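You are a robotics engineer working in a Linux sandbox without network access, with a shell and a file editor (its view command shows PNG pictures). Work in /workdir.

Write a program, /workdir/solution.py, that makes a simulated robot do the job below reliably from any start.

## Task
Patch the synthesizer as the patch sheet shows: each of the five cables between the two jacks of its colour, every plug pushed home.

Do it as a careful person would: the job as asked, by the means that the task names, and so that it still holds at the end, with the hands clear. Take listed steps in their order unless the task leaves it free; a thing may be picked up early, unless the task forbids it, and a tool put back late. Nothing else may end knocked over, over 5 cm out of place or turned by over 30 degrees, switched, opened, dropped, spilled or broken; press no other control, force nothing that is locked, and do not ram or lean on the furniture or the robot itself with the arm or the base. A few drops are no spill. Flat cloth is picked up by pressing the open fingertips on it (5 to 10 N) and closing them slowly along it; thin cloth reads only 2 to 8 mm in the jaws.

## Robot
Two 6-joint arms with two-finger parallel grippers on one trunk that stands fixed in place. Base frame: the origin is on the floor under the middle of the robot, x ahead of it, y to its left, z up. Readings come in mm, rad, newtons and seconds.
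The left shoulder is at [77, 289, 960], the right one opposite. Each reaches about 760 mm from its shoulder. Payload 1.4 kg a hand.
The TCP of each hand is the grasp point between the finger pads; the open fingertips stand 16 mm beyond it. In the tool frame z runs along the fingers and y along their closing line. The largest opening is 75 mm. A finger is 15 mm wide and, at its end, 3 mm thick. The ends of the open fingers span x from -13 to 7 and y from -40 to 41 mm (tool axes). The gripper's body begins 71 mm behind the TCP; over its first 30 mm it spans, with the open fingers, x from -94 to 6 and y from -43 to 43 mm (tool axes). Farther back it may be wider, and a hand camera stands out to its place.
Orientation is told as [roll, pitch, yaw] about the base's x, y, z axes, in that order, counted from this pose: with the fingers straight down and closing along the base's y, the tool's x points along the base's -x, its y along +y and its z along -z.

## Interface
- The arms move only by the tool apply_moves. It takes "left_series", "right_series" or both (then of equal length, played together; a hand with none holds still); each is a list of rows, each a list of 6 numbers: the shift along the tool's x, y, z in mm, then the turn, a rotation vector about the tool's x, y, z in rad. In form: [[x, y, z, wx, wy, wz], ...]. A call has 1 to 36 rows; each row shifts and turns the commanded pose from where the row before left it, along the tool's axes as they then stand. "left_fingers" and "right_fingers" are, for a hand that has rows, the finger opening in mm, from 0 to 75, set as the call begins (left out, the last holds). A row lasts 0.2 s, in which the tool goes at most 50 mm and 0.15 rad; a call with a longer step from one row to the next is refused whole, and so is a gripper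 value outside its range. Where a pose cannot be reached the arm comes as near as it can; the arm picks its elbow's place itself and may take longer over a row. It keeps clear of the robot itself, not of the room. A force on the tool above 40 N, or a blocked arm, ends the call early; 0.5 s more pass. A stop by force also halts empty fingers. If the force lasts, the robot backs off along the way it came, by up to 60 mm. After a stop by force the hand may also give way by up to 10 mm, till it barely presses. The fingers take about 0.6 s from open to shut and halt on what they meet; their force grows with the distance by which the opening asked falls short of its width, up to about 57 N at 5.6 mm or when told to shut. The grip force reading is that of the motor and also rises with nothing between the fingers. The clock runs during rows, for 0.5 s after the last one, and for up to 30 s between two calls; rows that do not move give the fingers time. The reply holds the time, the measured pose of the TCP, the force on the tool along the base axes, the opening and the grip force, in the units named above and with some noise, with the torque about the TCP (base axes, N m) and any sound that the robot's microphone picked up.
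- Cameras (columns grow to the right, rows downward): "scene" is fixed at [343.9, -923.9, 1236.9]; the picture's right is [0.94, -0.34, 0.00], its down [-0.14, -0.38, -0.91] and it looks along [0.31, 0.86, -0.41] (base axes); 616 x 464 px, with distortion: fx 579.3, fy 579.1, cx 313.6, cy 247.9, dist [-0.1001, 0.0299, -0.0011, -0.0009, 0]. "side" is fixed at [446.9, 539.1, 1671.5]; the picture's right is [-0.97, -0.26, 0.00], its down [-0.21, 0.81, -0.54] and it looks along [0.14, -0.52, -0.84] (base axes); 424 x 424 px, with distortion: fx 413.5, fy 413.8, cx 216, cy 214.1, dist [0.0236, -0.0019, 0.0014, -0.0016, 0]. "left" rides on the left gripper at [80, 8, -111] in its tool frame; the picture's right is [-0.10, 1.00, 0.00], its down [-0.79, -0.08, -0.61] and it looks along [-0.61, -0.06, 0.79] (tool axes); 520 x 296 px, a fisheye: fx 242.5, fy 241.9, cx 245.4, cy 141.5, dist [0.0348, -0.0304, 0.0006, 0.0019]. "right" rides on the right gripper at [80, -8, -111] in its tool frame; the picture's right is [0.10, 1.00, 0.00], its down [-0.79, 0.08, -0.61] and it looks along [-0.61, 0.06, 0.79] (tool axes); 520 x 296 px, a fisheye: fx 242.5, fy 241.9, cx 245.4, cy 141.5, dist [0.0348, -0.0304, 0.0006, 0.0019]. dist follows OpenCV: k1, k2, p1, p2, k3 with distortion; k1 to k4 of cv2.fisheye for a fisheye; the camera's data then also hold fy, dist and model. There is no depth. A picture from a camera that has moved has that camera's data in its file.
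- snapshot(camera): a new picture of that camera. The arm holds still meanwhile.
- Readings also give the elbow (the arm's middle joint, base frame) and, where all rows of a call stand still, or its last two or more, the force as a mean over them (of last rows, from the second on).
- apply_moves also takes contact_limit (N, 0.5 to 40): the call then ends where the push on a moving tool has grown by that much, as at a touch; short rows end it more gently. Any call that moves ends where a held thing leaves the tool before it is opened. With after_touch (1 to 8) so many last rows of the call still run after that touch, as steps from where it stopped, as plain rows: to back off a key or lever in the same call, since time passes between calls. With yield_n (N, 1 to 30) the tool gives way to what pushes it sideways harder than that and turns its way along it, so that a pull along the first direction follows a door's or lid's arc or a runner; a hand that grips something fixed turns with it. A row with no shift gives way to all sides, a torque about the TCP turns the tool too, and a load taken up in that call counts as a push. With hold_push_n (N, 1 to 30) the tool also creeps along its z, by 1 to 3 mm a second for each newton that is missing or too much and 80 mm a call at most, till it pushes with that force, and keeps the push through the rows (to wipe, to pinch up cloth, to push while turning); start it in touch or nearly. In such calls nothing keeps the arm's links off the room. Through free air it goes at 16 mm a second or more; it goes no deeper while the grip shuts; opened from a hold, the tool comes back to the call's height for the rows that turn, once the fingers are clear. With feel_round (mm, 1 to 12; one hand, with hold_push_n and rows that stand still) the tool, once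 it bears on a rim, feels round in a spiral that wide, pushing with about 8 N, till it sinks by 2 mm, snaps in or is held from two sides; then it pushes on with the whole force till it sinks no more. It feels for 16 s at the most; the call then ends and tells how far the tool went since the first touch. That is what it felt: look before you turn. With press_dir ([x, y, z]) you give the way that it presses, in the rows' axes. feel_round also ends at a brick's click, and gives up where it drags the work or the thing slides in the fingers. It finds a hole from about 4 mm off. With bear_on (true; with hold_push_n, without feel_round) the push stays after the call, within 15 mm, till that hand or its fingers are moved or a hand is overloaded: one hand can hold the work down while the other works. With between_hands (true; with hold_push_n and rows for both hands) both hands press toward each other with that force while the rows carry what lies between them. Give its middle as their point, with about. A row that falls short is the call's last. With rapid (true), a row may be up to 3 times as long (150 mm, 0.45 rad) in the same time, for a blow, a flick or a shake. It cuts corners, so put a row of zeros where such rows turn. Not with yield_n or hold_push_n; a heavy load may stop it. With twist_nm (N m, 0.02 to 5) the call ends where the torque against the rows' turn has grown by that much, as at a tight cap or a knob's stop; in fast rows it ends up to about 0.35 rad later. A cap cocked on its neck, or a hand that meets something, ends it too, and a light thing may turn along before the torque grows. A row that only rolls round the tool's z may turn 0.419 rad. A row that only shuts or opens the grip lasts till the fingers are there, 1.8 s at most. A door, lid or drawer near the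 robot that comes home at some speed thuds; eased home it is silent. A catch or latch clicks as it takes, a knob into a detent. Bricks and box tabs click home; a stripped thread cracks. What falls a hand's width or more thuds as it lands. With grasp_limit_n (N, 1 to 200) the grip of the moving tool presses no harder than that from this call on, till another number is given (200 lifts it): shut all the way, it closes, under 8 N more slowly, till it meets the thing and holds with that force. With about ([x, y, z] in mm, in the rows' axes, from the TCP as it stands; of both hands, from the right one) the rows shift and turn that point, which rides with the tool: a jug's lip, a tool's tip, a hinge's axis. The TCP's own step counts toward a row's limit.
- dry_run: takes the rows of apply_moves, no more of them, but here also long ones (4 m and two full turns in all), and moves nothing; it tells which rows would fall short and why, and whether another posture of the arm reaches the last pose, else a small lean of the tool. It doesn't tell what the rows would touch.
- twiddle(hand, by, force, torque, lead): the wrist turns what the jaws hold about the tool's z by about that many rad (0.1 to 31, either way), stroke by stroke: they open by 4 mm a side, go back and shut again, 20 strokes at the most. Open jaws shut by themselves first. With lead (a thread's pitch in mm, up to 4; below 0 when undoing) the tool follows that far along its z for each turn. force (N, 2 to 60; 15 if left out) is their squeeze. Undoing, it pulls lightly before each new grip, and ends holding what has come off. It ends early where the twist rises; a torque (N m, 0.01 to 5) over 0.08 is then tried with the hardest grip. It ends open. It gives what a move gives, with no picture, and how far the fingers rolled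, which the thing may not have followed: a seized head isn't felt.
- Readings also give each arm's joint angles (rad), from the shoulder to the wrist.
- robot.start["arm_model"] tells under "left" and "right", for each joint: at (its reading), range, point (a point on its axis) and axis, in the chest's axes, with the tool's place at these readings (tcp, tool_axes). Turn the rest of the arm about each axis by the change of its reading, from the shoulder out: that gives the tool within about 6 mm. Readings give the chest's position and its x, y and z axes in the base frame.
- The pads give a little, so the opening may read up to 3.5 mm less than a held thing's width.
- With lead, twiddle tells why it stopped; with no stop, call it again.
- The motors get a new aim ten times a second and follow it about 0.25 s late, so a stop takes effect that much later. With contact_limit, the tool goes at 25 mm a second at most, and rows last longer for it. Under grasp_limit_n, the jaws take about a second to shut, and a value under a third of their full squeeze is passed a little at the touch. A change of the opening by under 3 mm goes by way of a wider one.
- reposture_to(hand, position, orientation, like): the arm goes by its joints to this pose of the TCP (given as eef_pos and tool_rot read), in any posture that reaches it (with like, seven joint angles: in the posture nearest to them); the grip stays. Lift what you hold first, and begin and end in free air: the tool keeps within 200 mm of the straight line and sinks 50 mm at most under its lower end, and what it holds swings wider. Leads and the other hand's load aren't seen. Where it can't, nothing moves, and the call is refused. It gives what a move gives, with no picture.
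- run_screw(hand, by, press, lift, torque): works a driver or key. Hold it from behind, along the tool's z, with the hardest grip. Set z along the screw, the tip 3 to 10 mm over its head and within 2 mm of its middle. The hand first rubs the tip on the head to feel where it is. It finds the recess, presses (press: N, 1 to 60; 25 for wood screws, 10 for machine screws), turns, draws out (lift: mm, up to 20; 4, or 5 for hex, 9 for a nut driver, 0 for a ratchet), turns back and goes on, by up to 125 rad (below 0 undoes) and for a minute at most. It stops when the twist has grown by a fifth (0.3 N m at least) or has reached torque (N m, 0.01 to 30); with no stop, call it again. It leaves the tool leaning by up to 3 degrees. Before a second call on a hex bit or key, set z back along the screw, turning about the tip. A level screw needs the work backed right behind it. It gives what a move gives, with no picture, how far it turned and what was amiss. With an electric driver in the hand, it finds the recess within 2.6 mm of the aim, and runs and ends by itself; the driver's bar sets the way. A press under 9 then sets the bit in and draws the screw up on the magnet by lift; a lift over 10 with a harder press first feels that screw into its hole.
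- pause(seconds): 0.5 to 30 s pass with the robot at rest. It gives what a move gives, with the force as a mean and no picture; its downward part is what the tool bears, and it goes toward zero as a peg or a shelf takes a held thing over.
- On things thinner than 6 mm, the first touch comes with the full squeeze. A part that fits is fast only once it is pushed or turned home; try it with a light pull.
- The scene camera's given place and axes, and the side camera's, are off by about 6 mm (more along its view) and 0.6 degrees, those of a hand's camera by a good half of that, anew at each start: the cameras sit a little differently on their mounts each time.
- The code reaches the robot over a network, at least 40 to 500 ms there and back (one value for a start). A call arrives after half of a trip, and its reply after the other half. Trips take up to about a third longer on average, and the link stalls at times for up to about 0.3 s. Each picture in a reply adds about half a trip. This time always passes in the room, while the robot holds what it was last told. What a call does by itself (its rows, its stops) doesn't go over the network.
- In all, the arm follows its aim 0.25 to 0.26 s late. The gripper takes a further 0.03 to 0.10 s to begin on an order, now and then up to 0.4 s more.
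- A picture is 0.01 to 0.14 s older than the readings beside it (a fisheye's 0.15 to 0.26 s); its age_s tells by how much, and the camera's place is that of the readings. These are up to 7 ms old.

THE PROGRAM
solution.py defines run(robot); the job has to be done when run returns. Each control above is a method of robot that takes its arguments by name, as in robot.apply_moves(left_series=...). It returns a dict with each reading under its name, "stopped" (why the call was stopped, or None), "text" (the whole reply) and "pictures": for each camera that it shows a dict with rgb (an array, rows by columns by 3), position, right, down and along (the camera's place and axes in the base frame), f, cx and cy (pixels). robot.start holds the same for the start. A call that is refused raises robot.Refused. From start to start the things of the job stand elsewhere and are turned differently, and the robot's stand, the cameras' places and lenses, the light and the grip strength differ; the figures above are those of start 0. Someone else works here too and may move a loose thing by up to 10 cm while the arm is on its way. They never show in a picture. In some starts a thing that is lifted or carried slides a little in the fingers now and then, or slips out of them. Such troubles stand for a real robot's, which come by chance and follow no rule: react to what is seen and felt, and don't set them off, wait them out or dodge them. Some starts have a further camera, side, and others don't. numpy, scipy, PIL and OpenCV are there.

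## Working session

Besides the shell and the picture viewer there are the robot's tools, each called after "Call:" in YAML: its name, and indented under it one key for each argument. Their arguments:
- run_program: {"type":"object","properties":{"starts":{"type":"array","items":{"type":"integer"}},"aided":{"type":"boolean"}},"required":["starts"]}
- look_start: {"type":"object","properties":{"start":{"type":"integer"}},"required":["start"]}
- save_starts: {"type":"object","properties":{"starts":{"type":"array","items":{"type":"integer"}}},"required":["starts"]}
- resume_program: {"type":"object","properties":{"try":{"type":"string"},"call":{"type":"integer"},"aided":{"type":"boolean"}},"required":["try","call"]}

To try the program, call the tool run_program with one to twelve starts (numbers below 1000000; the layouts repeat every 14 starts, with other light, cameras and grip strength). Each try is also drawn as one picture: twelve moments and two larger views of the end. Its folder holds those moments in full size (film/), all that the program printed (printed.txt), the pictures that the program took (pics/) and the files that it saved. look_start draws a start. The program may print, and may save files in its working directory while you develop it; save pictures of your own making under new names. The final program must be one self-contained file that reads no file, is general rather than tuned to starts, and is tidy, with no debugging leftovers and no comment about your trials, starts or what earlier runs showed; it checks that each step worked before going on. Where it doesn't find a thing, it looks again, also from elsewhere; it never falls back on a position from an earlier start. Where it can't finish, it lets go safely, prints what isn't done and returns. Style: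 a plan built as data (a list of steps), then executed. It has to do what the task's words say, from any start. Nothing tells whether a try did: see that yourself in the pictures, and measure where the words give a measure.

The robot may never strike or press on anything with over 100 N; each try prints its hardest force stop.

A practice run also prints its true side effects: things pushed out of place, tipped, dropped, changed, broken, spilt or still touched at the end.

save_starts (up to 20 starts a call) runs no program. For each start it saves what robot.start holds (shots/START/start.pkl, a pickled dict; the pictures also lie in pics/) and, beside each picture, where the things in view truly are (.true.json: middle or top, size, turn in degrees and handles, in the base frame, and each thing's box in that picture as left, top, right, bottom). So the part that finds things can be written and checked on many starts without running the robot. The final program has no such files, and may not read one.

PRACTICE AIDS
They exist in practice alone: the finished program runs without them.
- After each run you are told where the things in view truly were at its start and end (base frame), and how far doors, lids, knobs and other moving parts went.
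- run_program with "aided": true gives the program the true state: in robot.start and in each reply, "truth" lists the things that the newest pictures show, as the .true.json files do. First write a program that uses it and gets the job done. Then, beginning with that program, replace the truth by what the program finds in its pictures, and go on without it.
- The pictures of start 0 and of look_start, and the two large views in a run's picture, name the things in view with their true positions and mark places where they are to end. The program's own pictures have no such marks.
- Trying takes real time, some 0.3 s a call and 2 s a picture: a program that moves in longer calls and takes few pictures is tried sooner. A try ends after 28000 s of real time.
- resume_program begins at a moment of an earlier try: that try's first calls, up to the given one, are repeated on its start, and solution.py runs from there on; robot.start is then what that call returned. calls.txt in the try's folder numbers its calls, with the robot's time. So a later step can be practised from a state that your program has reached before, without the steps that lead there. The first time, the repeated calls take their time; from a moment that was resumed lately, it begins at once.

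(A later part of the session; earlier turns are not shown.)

```bash
cd /workdir; cat src/g_work.py
```

```text
# ---------------------------------------------------------------- the work

# Places round the synthesizer to look at for loose plugs (panel frame).
ZONES = np.array([[-30, 280, -45], [-30, -280, -45], [175, -20, -45], [0, 0, 10], [-105, 0, -45],
                  [130, 260, -45], [130, -260, -45], [-30, 480, -45], [-30, -480, -45]])
# Where a sheet that stands behind the mat has its drawing.
SHEET = np.array([[400 + z / 2, y, z] for y in range(-240, 241, 60) for z in (20, 100, 180)])
HANGING = 470.  # how high a plug is lifted for its whole cable to hang
SURE_BITE = 2.3  # how far past a plug's axis the fingertips should reach
CAGE = 16.5  # an opening in which a plug lies free but cannot swing round
UNSEEN, MISSING = 3., 99.  # what a plug's distance from home is taken to be if it cannot be seen, and if it is gone
# How a held plug may differ from what is expected: shifts along its axes, then its axis toward its x and y.
HOLD_SPREAD = np.array([3, 2.5, 5, .15, .03])
# Where the pin is tried, one try after the other (mm from the jack's middle).
PROBES = ((0, 0, 0), (0, 0, 0), (-1.3, 0, 0), (0, 1.3, 0), (0, -1.3, 0), (1.3, 0, 0))

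Way = namedtuple("Way", "cost grasp turn lay", defaults=[None] * 3)


def differs(eyes, spot, views):
    """From 0 to 1, how much a look from these eyes adds to the earlier looks at the spot."""
    angles = [np.arccos(np.clip(unit(eyes - spot) @ unit(view.pose.p - spot), -1, 1)) for view in views]
    return np.min([np.ones(len(eyes))] + [(angle / rad(45)) ** 2 for angle in angles], 0)


class Patcher(Planner):
    """Finds, takes and seats plugs."""

    def __init__(self, robot):
        super().__init__(robot)
        self.patch, self.order = {}, []  # the two jacks of each colour, and the order of the colours
        self.behind = set()  # the cables that are still to be brought out from behind the synthesizer
        self.lying = {colour: [] for colour in COLOURS}  # where loose plugs were last seen
        self.strewn = {}  # points along each cable that has not been touched yet
        self.home, self.doubted = set(), Counter()  # the jacks whose plugs are home, and how often that was doubted
        self.checked = False  # whether all plugs have been looked at since the last was touched
        self.held, self.spread = None, None  # the held plug's pose in the tool frame, and how unsure that is
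        self.setbacks, self.moves = Counter(), Counter()  # for each colour: failed steps, and times it was laid anew
        self.dragged = False  # whether the last thing done to a whole cable was to drag it

    # -- finding

    def look_at(self, spot, views):
        """Add a picture of a spot on the table to these views, from a new direction."""
        earlier = [view for view in views if self.in_sight(view, spot[None])[0] and norm(view.pose.p - spot) < FARTHEST_LOOK]

        def worth(eyes, jacks):
            steepness = np.minimum(unit(eyes - spot)[:, 2] / .7, 1) ** 2
            return differs(eyes, spot, earlier) * steepness * (1 + np.minimum(jacks, 6) / 8) / np.maximum(norm(eyes - spot), 230)

        view = self.view_from_best(self.arms.values(), spot, worth)
        if view:
            views.append(view)

    def sheet_views(self):
        """Pictures in which the patch sheet may show: from the fixed cameras, then from the hands."""
        for arm in self.arms.values():
            self.park(arm)
        yield from map(self.picture, self.fixed)
        for y, arm in itertools.product((0, 100, -100, 200, -200), self.arms.values()):
            poses = [self.panel @ Pose([x, y, z], tool_axes(rad(yaw), rad(tilt))) for x, z, yaw, tilt in itertools.product(
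                (40, -40, -120), (130, 200), range(-60, 61, 10), (45, 60, 75))]
            poses = [pose for pose in poses if self.can_take(arm, pose, 12, 10, .1) and min(self.clearance(arm, pose, 12)) > 40]
            poses.sort(key=lambda pose: -in_open_view(arm.lens, arm.lens.project(self.panel @ SHEET, pose @ arm.camera), 8).sum())
            self.park(self.other(arm))
            path = poses and self.route(arm, poses[0], 12)
            if path:
                arm.play(path, rest=2)
                yield self.picture(arm.hand)

    def read_sheet(self, views):
        """The two jacks of each colour."""
        patch = next(filter(None, map(read_drawing, itertools.chain(views, self.sheet_views()))), None)
        if patch is None:
            raise Trouble("the patch sheet cannot be read")
        return patch

    def survey(self):
        views = []
        for spot in self.panel @ ZONES[[0, 2, 1]]:
            for _ in range(2):
                self.look_at(spot, views)
        for colour in COLOURS:
            self.lying[colour] = self.loose_plugs(views, colour)
            self.strewn[colour] = self.cable_on_mat(views, colour, 1)[0]
            check_lying(self, colour, self.lying[colour])  # DEV
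        for colour in COLOURS:
            if not self.lying[colour]:
                with contextlib.suppress(Trouble):
                    self.locate(colour)
        return views

    def locate(self, colour):
        """Look for a colour's loose plugs: where they were last seen, then all round. Gives the pictures."""
        spots, views = list(self.panel @ ZONES), []
        if self.lying[colour]:
            last = np.mean([plug.middle for plug in self.lying[colour]], 0)
            spots = [last] + sorted(spots, key=lambda spot: norm(spot - last))
        for spot in spots:
            for _ in range(2):
                self.look_at(spot, views)
            plugs = self.loose_plugs(views[-6:], colour)
            if plugs and (plugs[-1].evidence < 1.25 or len(plugs) == 1 and self.anchor(colour) is None):
                self.look_at(plugs[-1].middle, views)
                plugs = self.loose_plugs(views[-6:], colour)
            plugs = [plug for plug in plugs if plug.evidence > 1.1]
            check_lying(self, colour, plugs)  # DEV
            if plugs:
                self.lying[colour] = plugs
                return views[-6:]
        raise Trouble(f"no loose {colour} plug is in sight")

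    def trace(self, colour, views):
        """Points along a loose cable, its direction at each, and about how far each is from its middle."""
        ends = [plug.middle for plug in self.lying[colour]]
        for least in (1, 2):
            points, tangents = self.cable_on_mat(views, colour, least)
            from_ends = cdist(points, ends).min(1)
            if least == 1 and len(points):
                for _ in range(2):
                    self.look_at(points[from_ends.argmax()], views)
        log("trace", len(points), len(points) and (from_ends.max(), self.panel.inv() @ points[from_ends.argmax()]))  # DEV
        return points, tangents, max(from_ends.max(initial=0), 150) - from_ends

    def anchor(self, colour):
        """Where a plug of this colour is seated, or None."""
        return next((self.panel @ jack_place(jack) for jack in self.seated if self.seated[jack] == colour), None)

    def litter(self, colours):
        """Points on the loose plugs and cables of these colours."""
        points = [plug.at(s) for colour in colours for plug in self.lying[colour] for s in range(0, 200, 30)]
        return np.reshape(points + [point for colour in colours for point in self.strewn.get(colour, ())], (-1, 3))

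    def stages_for(self, colour, jack, plug, cage=None):
        """The places to lay this plug on its way to the jack."""
        own = [other.at(s) for other in self.lying[colour] for s in (0, 30) if norm(other.middle - plug.middle) > 45]
        others = np.vstack([self.litter(set(COLOURS) - {colour}), *own])
        return self.stages(plug, self.panel @ jack_place(jack), others, self.anchor(colour), cage)

    def lanes_for(self, colour, panel_too=False):
        """The places to lay out the cable of this colour."""
        goal = self.panel @ np.mean([jack_place(jack) for jack in self.patch[colour]], 0)
        later = self.order[self.order.index(colour) + 1:]
        return self.lanes(goal, self.litter(set(COLOURS) - {colour}), self.litter(later), panel_too)

    # -- taking and laying down

    def refit(self, grasp, colour):
        """The grasp, corrected by a look from the hand that hovers over the plug."""
        before = grasp.plug
        view = self.picture(grasp.arm.hand)
        view.doubt, view.spread = .3, 0

        def prior(plug):
            return np.r_[(plug.middle - before.middle) / [3, 3, 1], (plug.back - before.back) / [.15, .15, .05]]

        windows = [Window(view, colour, self.panel, before.middle)]
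        plug = fit_plug(windows, before, prior)
        evidence = plug_evidence(windows, plug)
        log(f"refit by {plug.middle - before.middle} turn {np.degrees(wrap(azimuth(plug.back) - azimuth(before.back))):.0f} evidence {evidence:.2f} {windows[0].agreement(plug)}")  # DEV
        if evidence < -.4:
            raise Trouble("the plug is no longer where it was seen")
        refitted = grasp.again(plug)
        fits = evidence > .3 and self.can_take(grasp.arm, refitted.tool, grasp.opening, 0, 0) and refitted.hover()
        return refitted if fits else grasp

    def set_down(self, touch, force, share=.2):
        """Bring the hand to a touch, by way of this share of its hover. Gives the shift that the command needs there."""
        arm, hover = touch.arm, touch.hover()
        near = touch.tool.nudged(share * hover.minus(touch.tool))
        arm.line(near, step=10, rest=2)
        trim = .7 * (near.p - arm.pose.p) * [1, 1, 0]
        if arm.joints(touch.tool.shifted(trim - 2 * UP), 0, 0) is None:
            trim = np.zeros(3)
        target = touch.tool.shifted(trim)
        if touch.height < 1.5:
            target = arm.pressing(target.shifted(-2 * UP), [0, 0, 16], force)
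        with contextlib.suppress(Trouble):
            arm.line(target, step=4, rest=2)
        log("set down off by", arm.pose.minus(touch.tool) * [1, 1, 1, 57, 57, 57])  # DEV
        return trim

    def take(self, grasp, colour):
        """Pick a plug up."""
        self.park(self.other(grasp.arm))
        self.travel(grasp.arm, grasp.hover(), fingers=grasp.opening)
        self.close_on(grasp, colour, .2)

    def close_on(self, grasp, colour, share):
        """Go down on the plug under the hand, shut the jaws and lift it."""
        arm, plug = grasp.arm, grasp.plug
        grasp = self.refit(grasp, colour)
        self.set_down(grasp, 3, share)
        arm.grip(0)
        if not 7 < arm.opening < 14:
            opening = arm.opening
            self.let_go(arm, grasp.opening, grasp.hover())
            raise Trouble(f"the plug's body is not in the jaws (they read {opening:.1f} mm)")
        self.holder, self.trail = arm, [grasp.hover()]
        self.held, self.spread = grasp.held, HOLD_SPREAD * (1 + grasp.deeper / 13)
        self.lying[colour] = [other for other in self.lying[colour] if other is not plug] or [plug]
        self.strewn.pop(colour, None)
        arm.line(grasp.hover(), step=15, rest=2)
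        check_hand(self, arm, colour, grasp.held)  # DEV
        self.check_grip()

    def check_grip(self):
        if not 7 < self.holder.opening < 14:
            raise Trouble("the plug has slipped")

    def let_go(self, arm, opening, backoff):
        arm.grip(opening)
        self.holder = self.held = None
        arm.line(backoff, step=12)

    def lay(self, lay, colour):
        """Lay the held plug down."""
        self.travel(lay.arm, lay.hover(), load=self.held.p)
        self.check_grip()
        self.set_down(lay, 1)
        self.let_go(lay.arm, NARROW, lay.hover())
        self.lying[colour] = [lay.plug]
        film(self)  # DEV

    def change_grasp(self, lay, take, colour):
        """Lay the held plug down, turn the hand over it with the jaws a little open, and take it again."""
        arm = lay.arm
        self.travel(arm, lay.hover(), load=self.held.p)
        self.check_grip()
        trim = self.set_down(lay, 1)
        arm.grip(CAGE)
        self.holder = self.held = None
        self.lying[colour].append(take.plug)
        leans = np.linspace(lay.lean + np.arcsin(lay.plug.back[2]), take.lean, 8)
        arm.follow([Grasp(self, arm, take.plug, lean).tool.shifted(trim + 2 * UP) for lean in leans], 8, rest=2)
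        film(self)  # DEV
        take.opening = CAGE
        self.close_on(take, colour, .07)

    def bring_along(self, haul, colour):
        """Lift the held plug till its cable hangs, and lay the cable out, its other plug first."""
        arm = self.holder
        self.travel(arm, self.raised(arm, arm.pose, self.mat + HANGING - arm.pose.p[2], 12))
        film(self)  # DEV
        self.travel(arm, haul.path[0])
        self.check_grip()
        self.lying[colour] = [haul.other]
        arm.line(haul.path[1], step=15, rest=8)
        film(self)  # DEV
        arm.follow(haul.path[2:], 15)
        self.trail = [arm.aim]
        film(self)  # DEV
        self.lay(haul.lay, colour)
        self.lying[colour].append(haul.other)

    def holds_cable(self, arm, colour):
        """Whether the jaws feel a cable, or the hand's camera sees it right at the fingertips."""
        if arm.opening > .6:
            return True
        view = self.picture(arm.hand)
        spots = arm.pose @ np.array(list(itertools.product(range(-4, 9, 2), range(-6, 7, 2), range(14, 24, 2))))
        log("holds", view.sample(view.colour(colour), view.project(spots)).mean())  # DEV
        return view.sample(view.colour(colour), view.project(spots)).mean() > .1

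    def lay_by_the_middle(self, pinch, lane, colour):
        """Lift a loose cable by its middle and lay it out where its plugs are easy to take."""
        arm, (plugs, path) = pinch.arm, lane
        self.park(self.other(arm))
        self.travel(arm, pinch.hover(), fingers=pinch.opening)
        self.set_down(pinch, 6)
        film(self, arm)  # DEV
        arm.grip(0)
        self.holder, self.trail = arm, [pinch.hover()]
        self.strewn.pop(colour, None)
        arm.line(pinch.hover(), step=10, rest=2)
        for pose in (pinch.tool, path[0]):
            self.travel(arm, self.raised(arm, pose, HANGING_LEG + 100 + self.mat - pose.p[2], 0))
            film(self)  # DEV
            if not self.holds_cable(arm, colour):
                self.holder = None
                raise Trouble("the cable does not hang from the fingertips")
        self.lying[colour] = plugs
        arm.line(path[0], step=15, rest=12)
        film(self)  # DEV
        arm.follow(path[1:], 15, rest=2)
        film(self)  # DEV
        self.let_go(arm, WIDE, Touch(self, arm, path[-1], WIDE).hover())
        film(self)  # DEV

    def drag(self, path):
        """Slide the shut fingertips over the mat, and a cable with them."""
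        arm = path[0].arm
        self.park(self.other(arm))
        self.travel(arm, path[0].hover(), fingers=0)
        trim = self.set_down(path[0], 2)
        film(self, arm)  # DEV
        arm.play([arm.pressing(touch.tool.shifted(trim - 2 * UP), [0, 0, 16], 2) for touch in path[1:]], rest=2)
< truncated lines 300-399 >
... norm(eyes - spot)

        return self.view_from_best([arm], spot, worth)

    def fit_hold(self, colour, view, outlines, spread):
        """Fit the held plug to a new picture and to earlier outlines. Gives the outlines that show it."""
        self.check_grip()
        if view is None or view.doubt > 1.5:
            return outlines
        tried = outlines + [Outline(view, colour, self.holder.pose, self.held)]
        held, shown = fit_upright(tried, self.held, FINGERS_FROM + 6, spread)
        axis = held.R[:, 2]  # DEV
        log(f"hold {held.p} was {self.held.p} lean {np.degrees(np.arctan2(-axis[0], -axis[2])):.1f} side {np.degrees(axis[1]):.1f} {shown} from {self.panel.inv() @ view.pose.p}")  # DEV
        if not shown[-1]:
            return outlines
        self.held = held
        check_hand(self, self.holder, colour, held, False)  # DEV
        return list(itertools.compress(tried, shown))

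    def measure_hold(self, colour):
        """Find how the plug sits in the hand, from two looks of the other. Gives the outlines."""
        arm, views, outlines = self.holder, [], []
        for _ in range(4):
            view = self.watch(self.other(arm), arm.pose @ self.held @ [0, 0, PIN + 2], views)
            views += [view] if view else []
            outlines = self.fit_hold(colour, view, outlines, self.spread)
            if len(outlines) > 1:
                break
        if not outlines:
            raise Trouble("the plug does not show in the hand")
        return outlines

    def line_up(self, colour, mouth, outlines):
        """Bring the pin just over the jack, as the other hand's camera sees it. Gives the shift that the command needs."""
        arm, trim = self.holder, 0.
        for _ in range(3):
            trim = arm.approach(mouth.shifted(5 * UP) @ self.held.inv(), UP, .6, trim)
            before = self.held
            self.fit_hold(colour, self.look(self.other(arm)), outlines[:-1], HOLD_SPREAD / 2)
            if norm(((arm.pose @ self.held.p) - (arm.pose @ before.p))[:2]) < .6:
                break
        return trim

    def enter(self, mouth, trim):
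        """Let the pin down into the jack, lightly. Tells whether it is in."""
        arm = self.holder
        tool = (mouth @ self.held.inv()).shifted(trim)
        arm.play([arm.pressing(tool.shifted(h * UP), self.held.p, max(-h / 2.5, 0)) for h in (3, 1, -1, -3, -5, -7)], rest=3)
        log("enter tip", arm.pose @ self.held.p - mouth.p, arm.force)  # DEV
        return (arm.pose @ self.held.p - mouth.p)[2] < -4.8 and arm.force[2] < 8

    def push(self, mouth, most):
        """Push the entered plug straight down, harder and harder, till it snaps or up to this force."""
        arm, held, before = self.holder, self.held, self.ear.snaps
        entered = arm.pose @ held.p

        def at(height):
            return Pose([*entered[:2], mouth.p[2] + height], mouth.R) @ held.inv()

        for force in range(5, most + 1, 3):
            depth = max((arm.pose @ held.p - mouth.p)[2] - 1.5, HOME - 3)
            arm.line(arm.pressing(at(depth), held.p, force), rest=3)
            log("push", force, "tip", arm.pose @ held.p - mouth.p, arm.force, self.ear.snaps - before)  # DEV
            if self.ear.snaps > before or norm(arm.force) > force + 10:
                break
        arm.line(at(max((arm.pose @ held.p - mouth.p)[2], HOME)), rest=2)

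    def grip_anew(self, mouth):
        """Take a fresh hold of the plug that stands in the jack, as steep as the arm allows. Gives the upright mouth."""
        arm, tip = self.holder, self.holder.pose @ self.held.p
        upright = Pose(mouth.p, rot([0, 0, azimuth(mouth.R[:, 0])]))
        plug = Pose([*tip[:2], max(tip[2], mouth.p[2] + ENTERED - 2)], upright.R)
        for held in (in_hand(rad(lean)) for lean in (65, 70, 75, 80)):
            if all(self.can_take(arm, plug.shifted(h * UP) @ held.inv(), NARROW, 5, .08) for h in (0, HOME - ENTERED)):
                arm.line(arm.pose, rest=2)
                arm.grip(16)
                arm.line(plug @ held.inv(), step=4, rest=2)
                arm.line((plug @ held.inv()).shifted(.7 * (plug.p - arm.pose @ held.p)), rest=2)
                arm.grip(0)
                self.held = held
                log("regrip", arm.pose @ held.p - plug.p)  # DEV
                self.check_grip()
                return upright
        return mouth

    def push_home(self, mouth):
        """Push the entered plug till it snaps, with a fresh hold where it jams or the hand lacks room, and let go."""
        before = self.ear.snaps
        with contextlib.suppress(Trouble):
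            self.park(self.other(self.holder))
        tips, rest = self.clearance(self.holder, mouth.shifted(HOME * UP) @ self.held.inv(), NARROW)
        self.push(mouth, 17 if tips > 2 and rest > 7 else 5)
        for most in (17, 17, 20):
            if self.ear.snaps == before:
                mouth = self.grip_anew(mouth)
                self.push(mouth, most)
        self.withdraw()

    def withdraw(self):
        """Let go of a plug that stands in a jack."""
        arm = self.holder
        self.let_go(arm, NARROW, self.raised(arm, arm.pose @ Pose([0, 0, -22]), 6, NARROW))
        arm.line(self.raised(arm, arm.pose @ Pose([0, 0, -15]), 55, NARROW), step=20)

    def carry(self, colour, jack, target):
        """Take the held plug to a pose over its jack; over the top of the standing cables if its own spans them."""
        arm, anchor = self.holder, self.anchor(colour)
        self.park(self.other(arm))
        if anchor is not None and norm(anchor - self.panel @ jack_place(jack)) > 2 * PITCH < norm(target.p - arm.pose.p):
            for pose in (arm.pose, target):
                way = (pose.p - anchor) * [1, 1, 0]
                high = Pose(anchor + way * min(1, 190 / norm(way)) + 215 * UP, pose.R)
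                self.travel(arm, self.raised(arm, high, 0, 12), load=self.held.p)
                film(self)  # DEV
        self.travel(arm, target, load=self.held.p)

    def insert(self, colour, jack):
        """Carry the held plug to its jack and push it in."""
        arm, slants = self.holder, rad([0, -2, 2, -4, 4, -6, 6])
        for probe in PROBES:
            seat = self.seat_for(arm, self.held, jack, slants=slants)
            if seat is None:
                raise Trouble("the plug sits too badly in the hand to reach its jack")
            log("mouth turn", np.degrees(seat.turn), seat.cost)  # DEV
            over = seat.mouth.shifted(16 * UP) @ self.held.inv()
            if norm(over.p - arm.pose.p) > 25 or norm(over.minus(arm.pose)[3:]) > .3:
                self.carry(colour, jack, over.shifted(24 * UP))
            arm.line(over, step=8, rest=3)
            outlines = self.measure_hold(colour)
            measured = self.seat_for(arm, self.held, jack, seat.turn + rad([0, -7.5, 7.5]), slants)
            if measured is None or norm(measured.mouth.p - seat.mouth.p) > 5:
                continue
            mouth = measured.mouth.shifted(measured.mouth.R @ probe)
            if self.enter(mouth, self.line_up(colour, mouth, outlines)):
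                self.seated[jack] = colour
                self.push_home(mouth)
                return
            arm.line(arm.pose.shifted(12 * UP), step=6)
        raise Trouble("the pin does not find the jack")

    def gap_at(self, views, jack, colour):
        """How far the plug in a jack stands from home, and the evidence that there is one."""
        place, fits = self.panel @ jack_place(jack), []

        def prior(plug):
            return np.r_[(plug.tip - place)[:2] / .4, (plug.tip[2] - place[2] - HOME) / 8, plug.back[:2] / .05]

        windows = [Window(view, colour, self.panel, place + 18 * UP) for view in views]
        for gap in (0, 6):
            plug = fit_plug(windows, Plug(place + (HOME + MIDDLE + gap) * UP, UP), prior)
            fits.append((plug_evidence(windows, plug), plug.tip[2] - place[2] - HOME))
        evidence, gap = max(fits)
        log(f"gap {jack} {gap:.1f} evidence {evidence:.2f} of {len(views)}")  # DEV
        check_seat(self, jack, colour)  # DEV
        return gap, evidence

    def inspect(self, jack, views):
        """How far the plug in a jack stands from home; one that seems to stand out is looked at again. Adds to the views."""
        spot, gap = self.panel @ jack_place(jack) + 8 * UP, UNSEEN
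        arms = sorted(self.arms.values(), key=lambda arm: norm(spot - SHOULDER[arm.hand]))
        for arm in [arms[0], *arms, arms[1], None]:
            if len(views) > 1:
                fitted, evidence = self.gap_at(views, jack, self.seated[jack])
                gap = fitted if evidence > .7 else MISSING if evidence < -1.5 else UNSEEN
                if gap < 2.6 or gap != UNSEEN and abs(evidence) > 2:
                    break
            view = arm and self.watch(arm, spot, views)
            views += [view] if view else []
        return gap

    def take_seated(self, jack, gap):
        """Take hold of a plug that stands in its jack, so far from home. Gives the pose at the jack's mouth."""
        colour = self.seated.pop(jack)
        seating = self.seating_costs(jack)
        hand, lean = min(seating, key=seating.get, default=(None, None))
        seat = hand and self.seat_for(self.arms[hand], in_hand(rad(lean)), jack)
        self.seated[jack] = colour
        if seat is None:
            raise Blocked("no hand gets at the seated plug")
        arm, held = self.arms[hand], in_hand(rad(lean))
        tool = seat.mouth.shifted((HOME + gap) * UP) @ held.inv()
        self.park(self.other(arm))
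        self.travel(arm, self.raised(arm, tool @ Pose([0, 0, -30]), 40, NARROW), fingers=NARROW + 2)
        arm.approach(tool, -tool.R[:, 2], 1.5)
        arm.grip(0)
        self.holder, self.held, self.trail = arm, held, [tool.shifted(50 * UP)]
        self.check_grip()
        return seat.mouth

    def push_again(self, jack):
        """Push home a plug that stands in its jack."""
        gap = self.inspect(jack, [])
        if gap == MISSING:
            self.lying[self.seated.pop(jack)] = [Plug(self.panel @ jack_place(jack), UP)]
            raise Trouble("the plug does not stand in its jack")
        self.push_home(self.take_seated(jack, np.clip(gap, 1, 6)))

    def unplug(self, colour, seating):
        """Pull the seated plug of a cable whose other plug cannot be had, and lay the whole cable out anew."""
        jack = next(jack for jack in self.seated if self.seated[jack] == colour)
        self.take_seated(jack, 0)
        arm, tool = self.holder, self.holder.pose
        haul = self.choose_haul(arm, self.held, seating, self.lanes_for(colour))
        for force in range(6, 31, 4) if haul else ():
            if arm.pose.p[2] < tool.p[2] + 7:
                arm.line(arm.pressing(tool.shifted(5 * UP), self.held.p, -force), rest=2)
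        if arm.pose.p[2] < tool.p[2] + 7 or not 7 < arm.opening < 14:
            arm.line(tool, rest=2)
            self.withdraw()
            raise Blocked(f"the {colour} cable cannot be laid out anew")
        self.home.discard(jack)
        del self.seated[jack]
        arm.line(self.raised(arm, tool, 50, 12), step=10)
        self.bring_along(haul, colour)

    def plug_in(self, colour, jack):
        """One try at getting a plug of this colour home in this jack. Tells whether it is; else the cable may lie better."""
        self.checked, before = False, self.ear.snaps
        if jack in self.seated:
            self.push_again(jack)
        elif self.fetch(colour, jack):
            self.insert(colour, jack)
        else:
            return False
        if self.ear.snaps == before:
            if self.inspect(jack, []) > (4 if self.doubted[jack] else 2.6):
                self.doubted[jack] += 1
                raise Trouble("the plug does not snap in")
            self.ear.home += 1
        self.home.add(jack)
        if self.home.issuperset(self.patch[colour]):
            self.lying[colour] = []
        return True

    def review(self, closely=False):
        """Take those plugs as no longer home that were heard to pop or are seen to stand out. Tells whether all is well."""
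        popped, views = len(self.home) - self.ear.home, []
        gaps = {jack: self.inspect(jack, views) for jack in sorted(self.home) if popped > 0 or closely}
        ranked = sorted(gaps, key=lambda jack: 2 * self.doubted[jack] - gaps[jack])
        loose = [jack for i, jack in enumerate(ranked) if i < popped or gaps[jack] > 4 and self.doubted[jack] < 2]
        if gaps: log("POPPED" if loose else "REVIEWED", loose, gaps)  # DEV
        self.home.difference_update(loose)
        self.doubted.update(loose)
        self.ear.home = len(self.home)
        return not loose

    def check_all(self, *_):
        """Look at every plug that should be home, and clear the hands. Tells whether all are."""
        self.checked = True
        well = self.review(closely=True)
        self.free_hands()
        return well

    # -- when something has gone wrong

    def recover(self, colour, jack):
        """After a step has failed: take a held plug back the way it came and lay it down, and clear the hands."""
        arm = self.holder
        if arm and self.held and 7 < arm.opening < 14 and jack not in self.seated:
            with contextlib.suppress(Trouble):
                self.park(self.other(arm))
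                reached = np.argmin([norm(pose.p - arm.pose.p) for pose in self.trail])
                arm.follow(self.trail[reached::-1], 15)
                pose = arm.pose @ self.held
                stages = self.stages_for(colour, jack, Plug(pose @ [0, 0, MIDDLE], pose.R[:, 2]))
                _, lay = self.choose_lay(arm, lean_of(self.held), self.seating_costs(jack), stages)
                if lay:
                    self.lay(lay, colour)
        if self.holder and self.held:
            self.lying[colour] = [Plug([*arm.pose.p[:2], self.ground(arm.pose.p)], UP)]
        self.free_hands()

    def lowered(self, arm):
        """The pose straight below the hand from which a thing that it lets go has no way to fall."""
        pose = arm.pose
        for lower in (arm.pose.shifted(-depth * UP) for depth in range(10, 500, 10)):
            if (not self.can_take(arm, lower, WIDE) or min(self.clearance(arm, lower, WIDE)) < 15
                    or lower.p[2] < self.ground(lower.p) + 40):
                break
            pose = lower
        return pose

    def free_hands(self):
        arm = self.holder
        if arm:
            with contextlib.suppress(Trouble):
                arm.line(self.lowered(arm) if arm.opening > .4 else arm.pose, step=15)
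                self.let_go(arm, WIDE, self.raised(arm, arm.pose @ Pose([0, 0, -20]), 20, WIDE))
            self.holder = self.held = None
        for arm in 2 * list(self.arms.values()):
            with contextlib.suppress(Trouble):
                self.park(arm)
```

```bash
cd /workdir; sed -n 296,402p src/g_work.py; cat src/z_run.py
```

```text
        self.travel(arm, path[0].hover(), fingers=0)
        trim = self.set_down(path[0], 2)
        film(self, arm)  # DEV
        arm.play([arm.pressing(touch.tool.shifted(trim - 2 * UP), [0, 0, 16], 2) for touch in path[1:]], rest=2)
        film(self, arm)  # DEV
        arm.line(path[-1].hover(), step=8)

    def move_by_cable(self, colour, seating, views, panel_too):
        """Lay a loose cable out by its middle, or else draw it nearer. Tells whether either could be done."""
        points, tangents, off_middle = self.trace(colour, views)
        pinch, drag = self.choose_pinch(points, tangents, off_middle), None
        lane = pinch and self.choose_lane(pinch, seating, self.lanes_for(colour, panel_too))
        if not pinch or pinch.cost > 2.4 - self.setbacks[colour] / 5 and not self.dragged:
            drag = self.choose_drag(points, off_middle)
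        self.dragged = bool(drag)
        if drag:
            self.drag(drag)
        elif lane:
            self.lay_by_the_middle(pinch, lane, colour)
            self.moves[colour] += 1
        return bool(drag or lane)

    def lay_out(self, colour, seating, views, panel_too=False):
        """Take a step toward laying a loose cable out where its plugs are easy to take. Tells whether there was one."""
        ways = []
        for plug, hand in itertools.product(self.lying[colour], HANDS):
            grasp = self.choose_grasp(plug, {}, self.clutter(views, plug), [hand])
            haul = grasp and self.choose_haul(grasp.arm, grasp.held, seating, self.lanes_for(colour, panel_too))
            ways += [(grasp, haul)] if haul else []
        grasp, haul = min(ways, key=lambda way: way[0].cost + way[1].cost / 2, default=(None, None))
        sure = haul and grasp.bite > SURE_BITE and self.setbacks[colour] % 3 < 2
        if not sure and self.move_by_cable(colour, seating, views, panel_too):
            return True
        if haul:
            self.take(grasp, colour)
            self.bring_along(haul, colour)
            self.moves[colour] += 1
        return bool(haul)

    def bring_out(self, colour, jack):
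        """One try at getting a cable out from behind the synthesizer; the bare panel may serve to pass it from hand to hand.

        Tells whether it lies beside the synthesizer, or has to wait for room there.
        """
        seating = self.seating_costs(jack)
        if any(self.choose_haul(arm, in_hand(rad(100)), seating, self.lanes_for(colour)) for arm in self.arms.values()):
            views = self.locate(colour)
            if any(map(self.hemmed_in, self.lying[colour])):
                if not self.lay_out(colour, seating, views, all(self.ground(plug.middle) <= self.mat for plug in self.lying[colour])):
                    raise Trouble(f"no hand gets at the {colour} cable")
                return False
        self.behind.remove(colour)
        return True

    def way_from(self, grasp, colour, jack, seating):
        """The best way from this grasp to a direct one: by turning the hand round the plug, or by laying it down."""
        cost = grasp.cost + 5 * (grasp.bite < SURE_BITE)
        if grasp.direct:
            return Way(cost, grasp)
        way = Way(np.inf, grasp)
        if grasp.lean > 0:
            more, turn = self.choose_turn(grasp.arm, grasp.lean, seating, self.stages_for(colour, jack, grasp.plug, grasp.arm))
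            way = Way(cost + more + 10 * (self.setbacks[colour] % 3 == 2), grasp, turn=turn)
        if way.cost > cost + 9:
            more, lay = self.choose_lay(grasp.arm, grasp.lean, seating, self.stages_for(colour, jack, grasp.plug))
            way = min(way, Way(cost + more + 3, grasp, lay=lay), key=lambda way: way.cost)
        return way

    def fetch(self, colour, jack):
        """Take a plug so that it can go into the jack, or else make that easier. Tells whether a plug is held."""
        views, seating, place = self.locate(colour), self.seating_costs(jack), self.panel @ jack_place(jack)
        for plug, own in itertools.product(self.lying[colour], self.patch[colour]):
            if plug.back[2] > .8 and norm(self.panel.inv() @ plug.tip - jack_place(own) - ENTERED * UP) < 10:
                self.seated[own] = colour
                return False
        grasps = filter(None, [self.choose_grasp(plug, seating, self.clutter(views, plug)) for plug in self.lying[colour]])
        way = min((self.way_from(grasp, colour, jack, seating) for grasp in grasps), default=Way(np.inf),
                  key=lambda way: way.cost + norm(way.grasp.point - place) / 15)
        loose = self.anchor(colour) is None
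        awkward = way.cost > 28 or way.grasp.bite < SURE_BITE or any(map(self.lies_behind, self.lying[colour]))
        if loose and awkward and (self.moves[colour] < 3 or way.cost == np.inf) and self.lay_out(colour, seating, views):
            return False
        if way.cost < np.inf:
            self.take(way.grasp, colour)
            if way.turn:
                self.change_grasp(*way.turn, colour)
            elif way.lay:
                self.lay(way.lay, colour)
            return not way.lay
        if loose or self.setbacks[colour] < 2:
            raise Blocked(f"no hand gets at a {colour} plug")
        self.unplug(colour, seating)
        return False

    # -- seating

    def watch(self, arm, spot, views):
        """A picture of a spot just over the panel from this arm, as much from the side as the others allow."""
        def worth(eyes, jacks):
            way = unit(eyes - spot)
            value = differs(eyes, spot, views) * np.minimum(jacks, 8) * (jacks > 4) * norm(way[:, :2]) ** 2
            if self.holder:
                value *= .3 + abs(way @ self.holder.pose.R[:, 1])
            return value * np.clip((way[:, 2] - .15) / .2, 0, 1) / norm(eyes - spot)

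        return self.view_from_best([arm], spot, worth)



# ---------------------------------------------------------------- the plan

Step = namedtuple("Step", "text action colour jack")
MOST_TRIES, MOST_TO_BRING_OUT = 26, 8  # for each cable
MOST_TIME = 3300.  # seconds


def prepare(bench):
    """Find the synthesizer, calibrate both arms on it, see where the cables lie and read the sheet."""
    first_views = [bench.picture(name) for name in bench.fixed]
    bench.find_panel(first_views)
    for view in first_views:
        bench.balance(view)
    for arm in bench.arms.values():
        bench.calibrate(arm)
    bench.settle_frames()
    bench.patch = bench.read_sheet(first_views + bench.survey())
    bench.behind = {colour for colour in bench.patch if all(map(bench.lies_behind, bench.lying[colour]))}
    bench.order = cable_order(bench)


def loose_side(bench, colour):
    """How far to the left of the panel's middle a cable's loose plugs lie."""
    return np.mean([bench.from_above(plug.middle)[1] for plug in bench.lying[colour]] or [0])


def cable_order(bench):
    """The cables on the side that those from behind will span, the inner one first; then those; then the rest."""
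    side = np.sign(sum(jack_place(jack)[1] for colour in bench.behind for jack in bench.patch[colour]) or 1)
    beside = sorted(set(bench.patch) - bench.behind, key=lambda colour: abs(loose_side(bench, colour)))
    first = [colour for colour in beside if side * loose_side(bench, colour) > 0]
    return list(dict.fromkeys(first + sorted(bench.behind) + beside))


def make_plan(bench):
    """The steps that are left.

    Cables are brought out from behind the synthesizer while the panel is bare. Then it goes cable by cable, the
    nearer jack first; but an IN jack waits for the OUT jack that it would bar. A look at all plugs comes last.
    """
    wanted, plan = {}, []
    for colour in bench.order:
        side = np.sign(loose_side(bench, colour))
        for jack in sorted(bench.patch[colour], key=lambda jack: -side * jack_place(jack)[1]):
            if jack not in bench.home:
                wanted[jack] = colour
        if colour in bench.behind:
            outer = max(bench.patch[colour], key=lambda jack: abs(jack_place(jack)[1]))
            plan.append(Step(f"the {colour} cable out from behind the synthesizer", bench.bring_out, colour, outer))
    while wanted:
        jack = next(jack for jack in wanted if jack[0] == "OUT" or ("OUT", jack[1]) not in wanted)
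        colour = wanted.pop(jack)
        plan.append(Step(f"a {colour} plug into {jack[0]} jack {jack[1] + 1}", bench.plug_in, colour, jack))
    if plan or not bench.checked:
        plan.append(Step("a look at all plugs", bench.check_all, None, None))
    return plan


def postpone(bench, colour):
    """Let the next unfinished cable go first."""
    order = bench.order
    later = [other for other in order[order.index(colour) + 1:] if not bench.home.issuperset(bench.patch[other])]
    if later:
        order.remove(colour)
        order.insert(order.index(later[0]) + 1, colour)


def attempt(bench, step):
    """Try a step once, and clear up if it fails. Tells whether it is done."""
    try:
        return step.action(step.colour, step.jack)
    except (Trouble, ArithmeticError, LookupError, ValueError, TypeError, AttributeError) as trouble:
        log("TROUBLE", trouble, "" if isinstance(trouble, Trouble) else __import__("traceback").format_exc())  # DEV
        print(f"{step.text}: {trouble}")
        bench.recover(step.colour, step.jack)
        bench.setbacks[step.colour] += 1
        if step.action == bench.plug_in and (isinstance(trouble, Blocked) or bench.setbacks[step.colour] % 5 == 0):
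            postpone(bench, step.colour)
        return False


def carry_out(bench, plan, tries):
    """Do the steps in turn, till one is not done or undoes an earlier one."""
    for step in plan:
        checkpoint(bench, tries)  # DEV
        log("=========", step.text)  # DEV
        done = attempt(bench, step)
        tries[step.colour] += 1
        if tries[step.colour] >= MOST_TO_BRING_OUT:
            bench.behind.discard(step.colour)
        if tries[step.colour] >= MOST_TRIES and step.colour in bench.order and not done:
            bench.order.remove(step.colour)
        if not bench.review() or not done:
            return


def work(bench, tries):
    while bench.ear.time < MOST_TIME and (plan := make_plan(bench)):
        carry_out(bench, plan, tries)


def run(robot):
    bench = Patcher(robot)
    try:
        prepare(bench)
        work(bench, Counter())
    except Trouble as trouble:
        print(trouble)
    if bench.panel:
        bench.free_hands()
    left = [f"a {colour} plug into {row} jack {column + 1}" for colour, jacks in bench.patch.items()
            for row, column in jacks if (row, column) not in bench.home]
    print("Not done: " + "; ".join(left or ["the whole patch"]) if left or not bench.patch else "All plugs are home.")
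```

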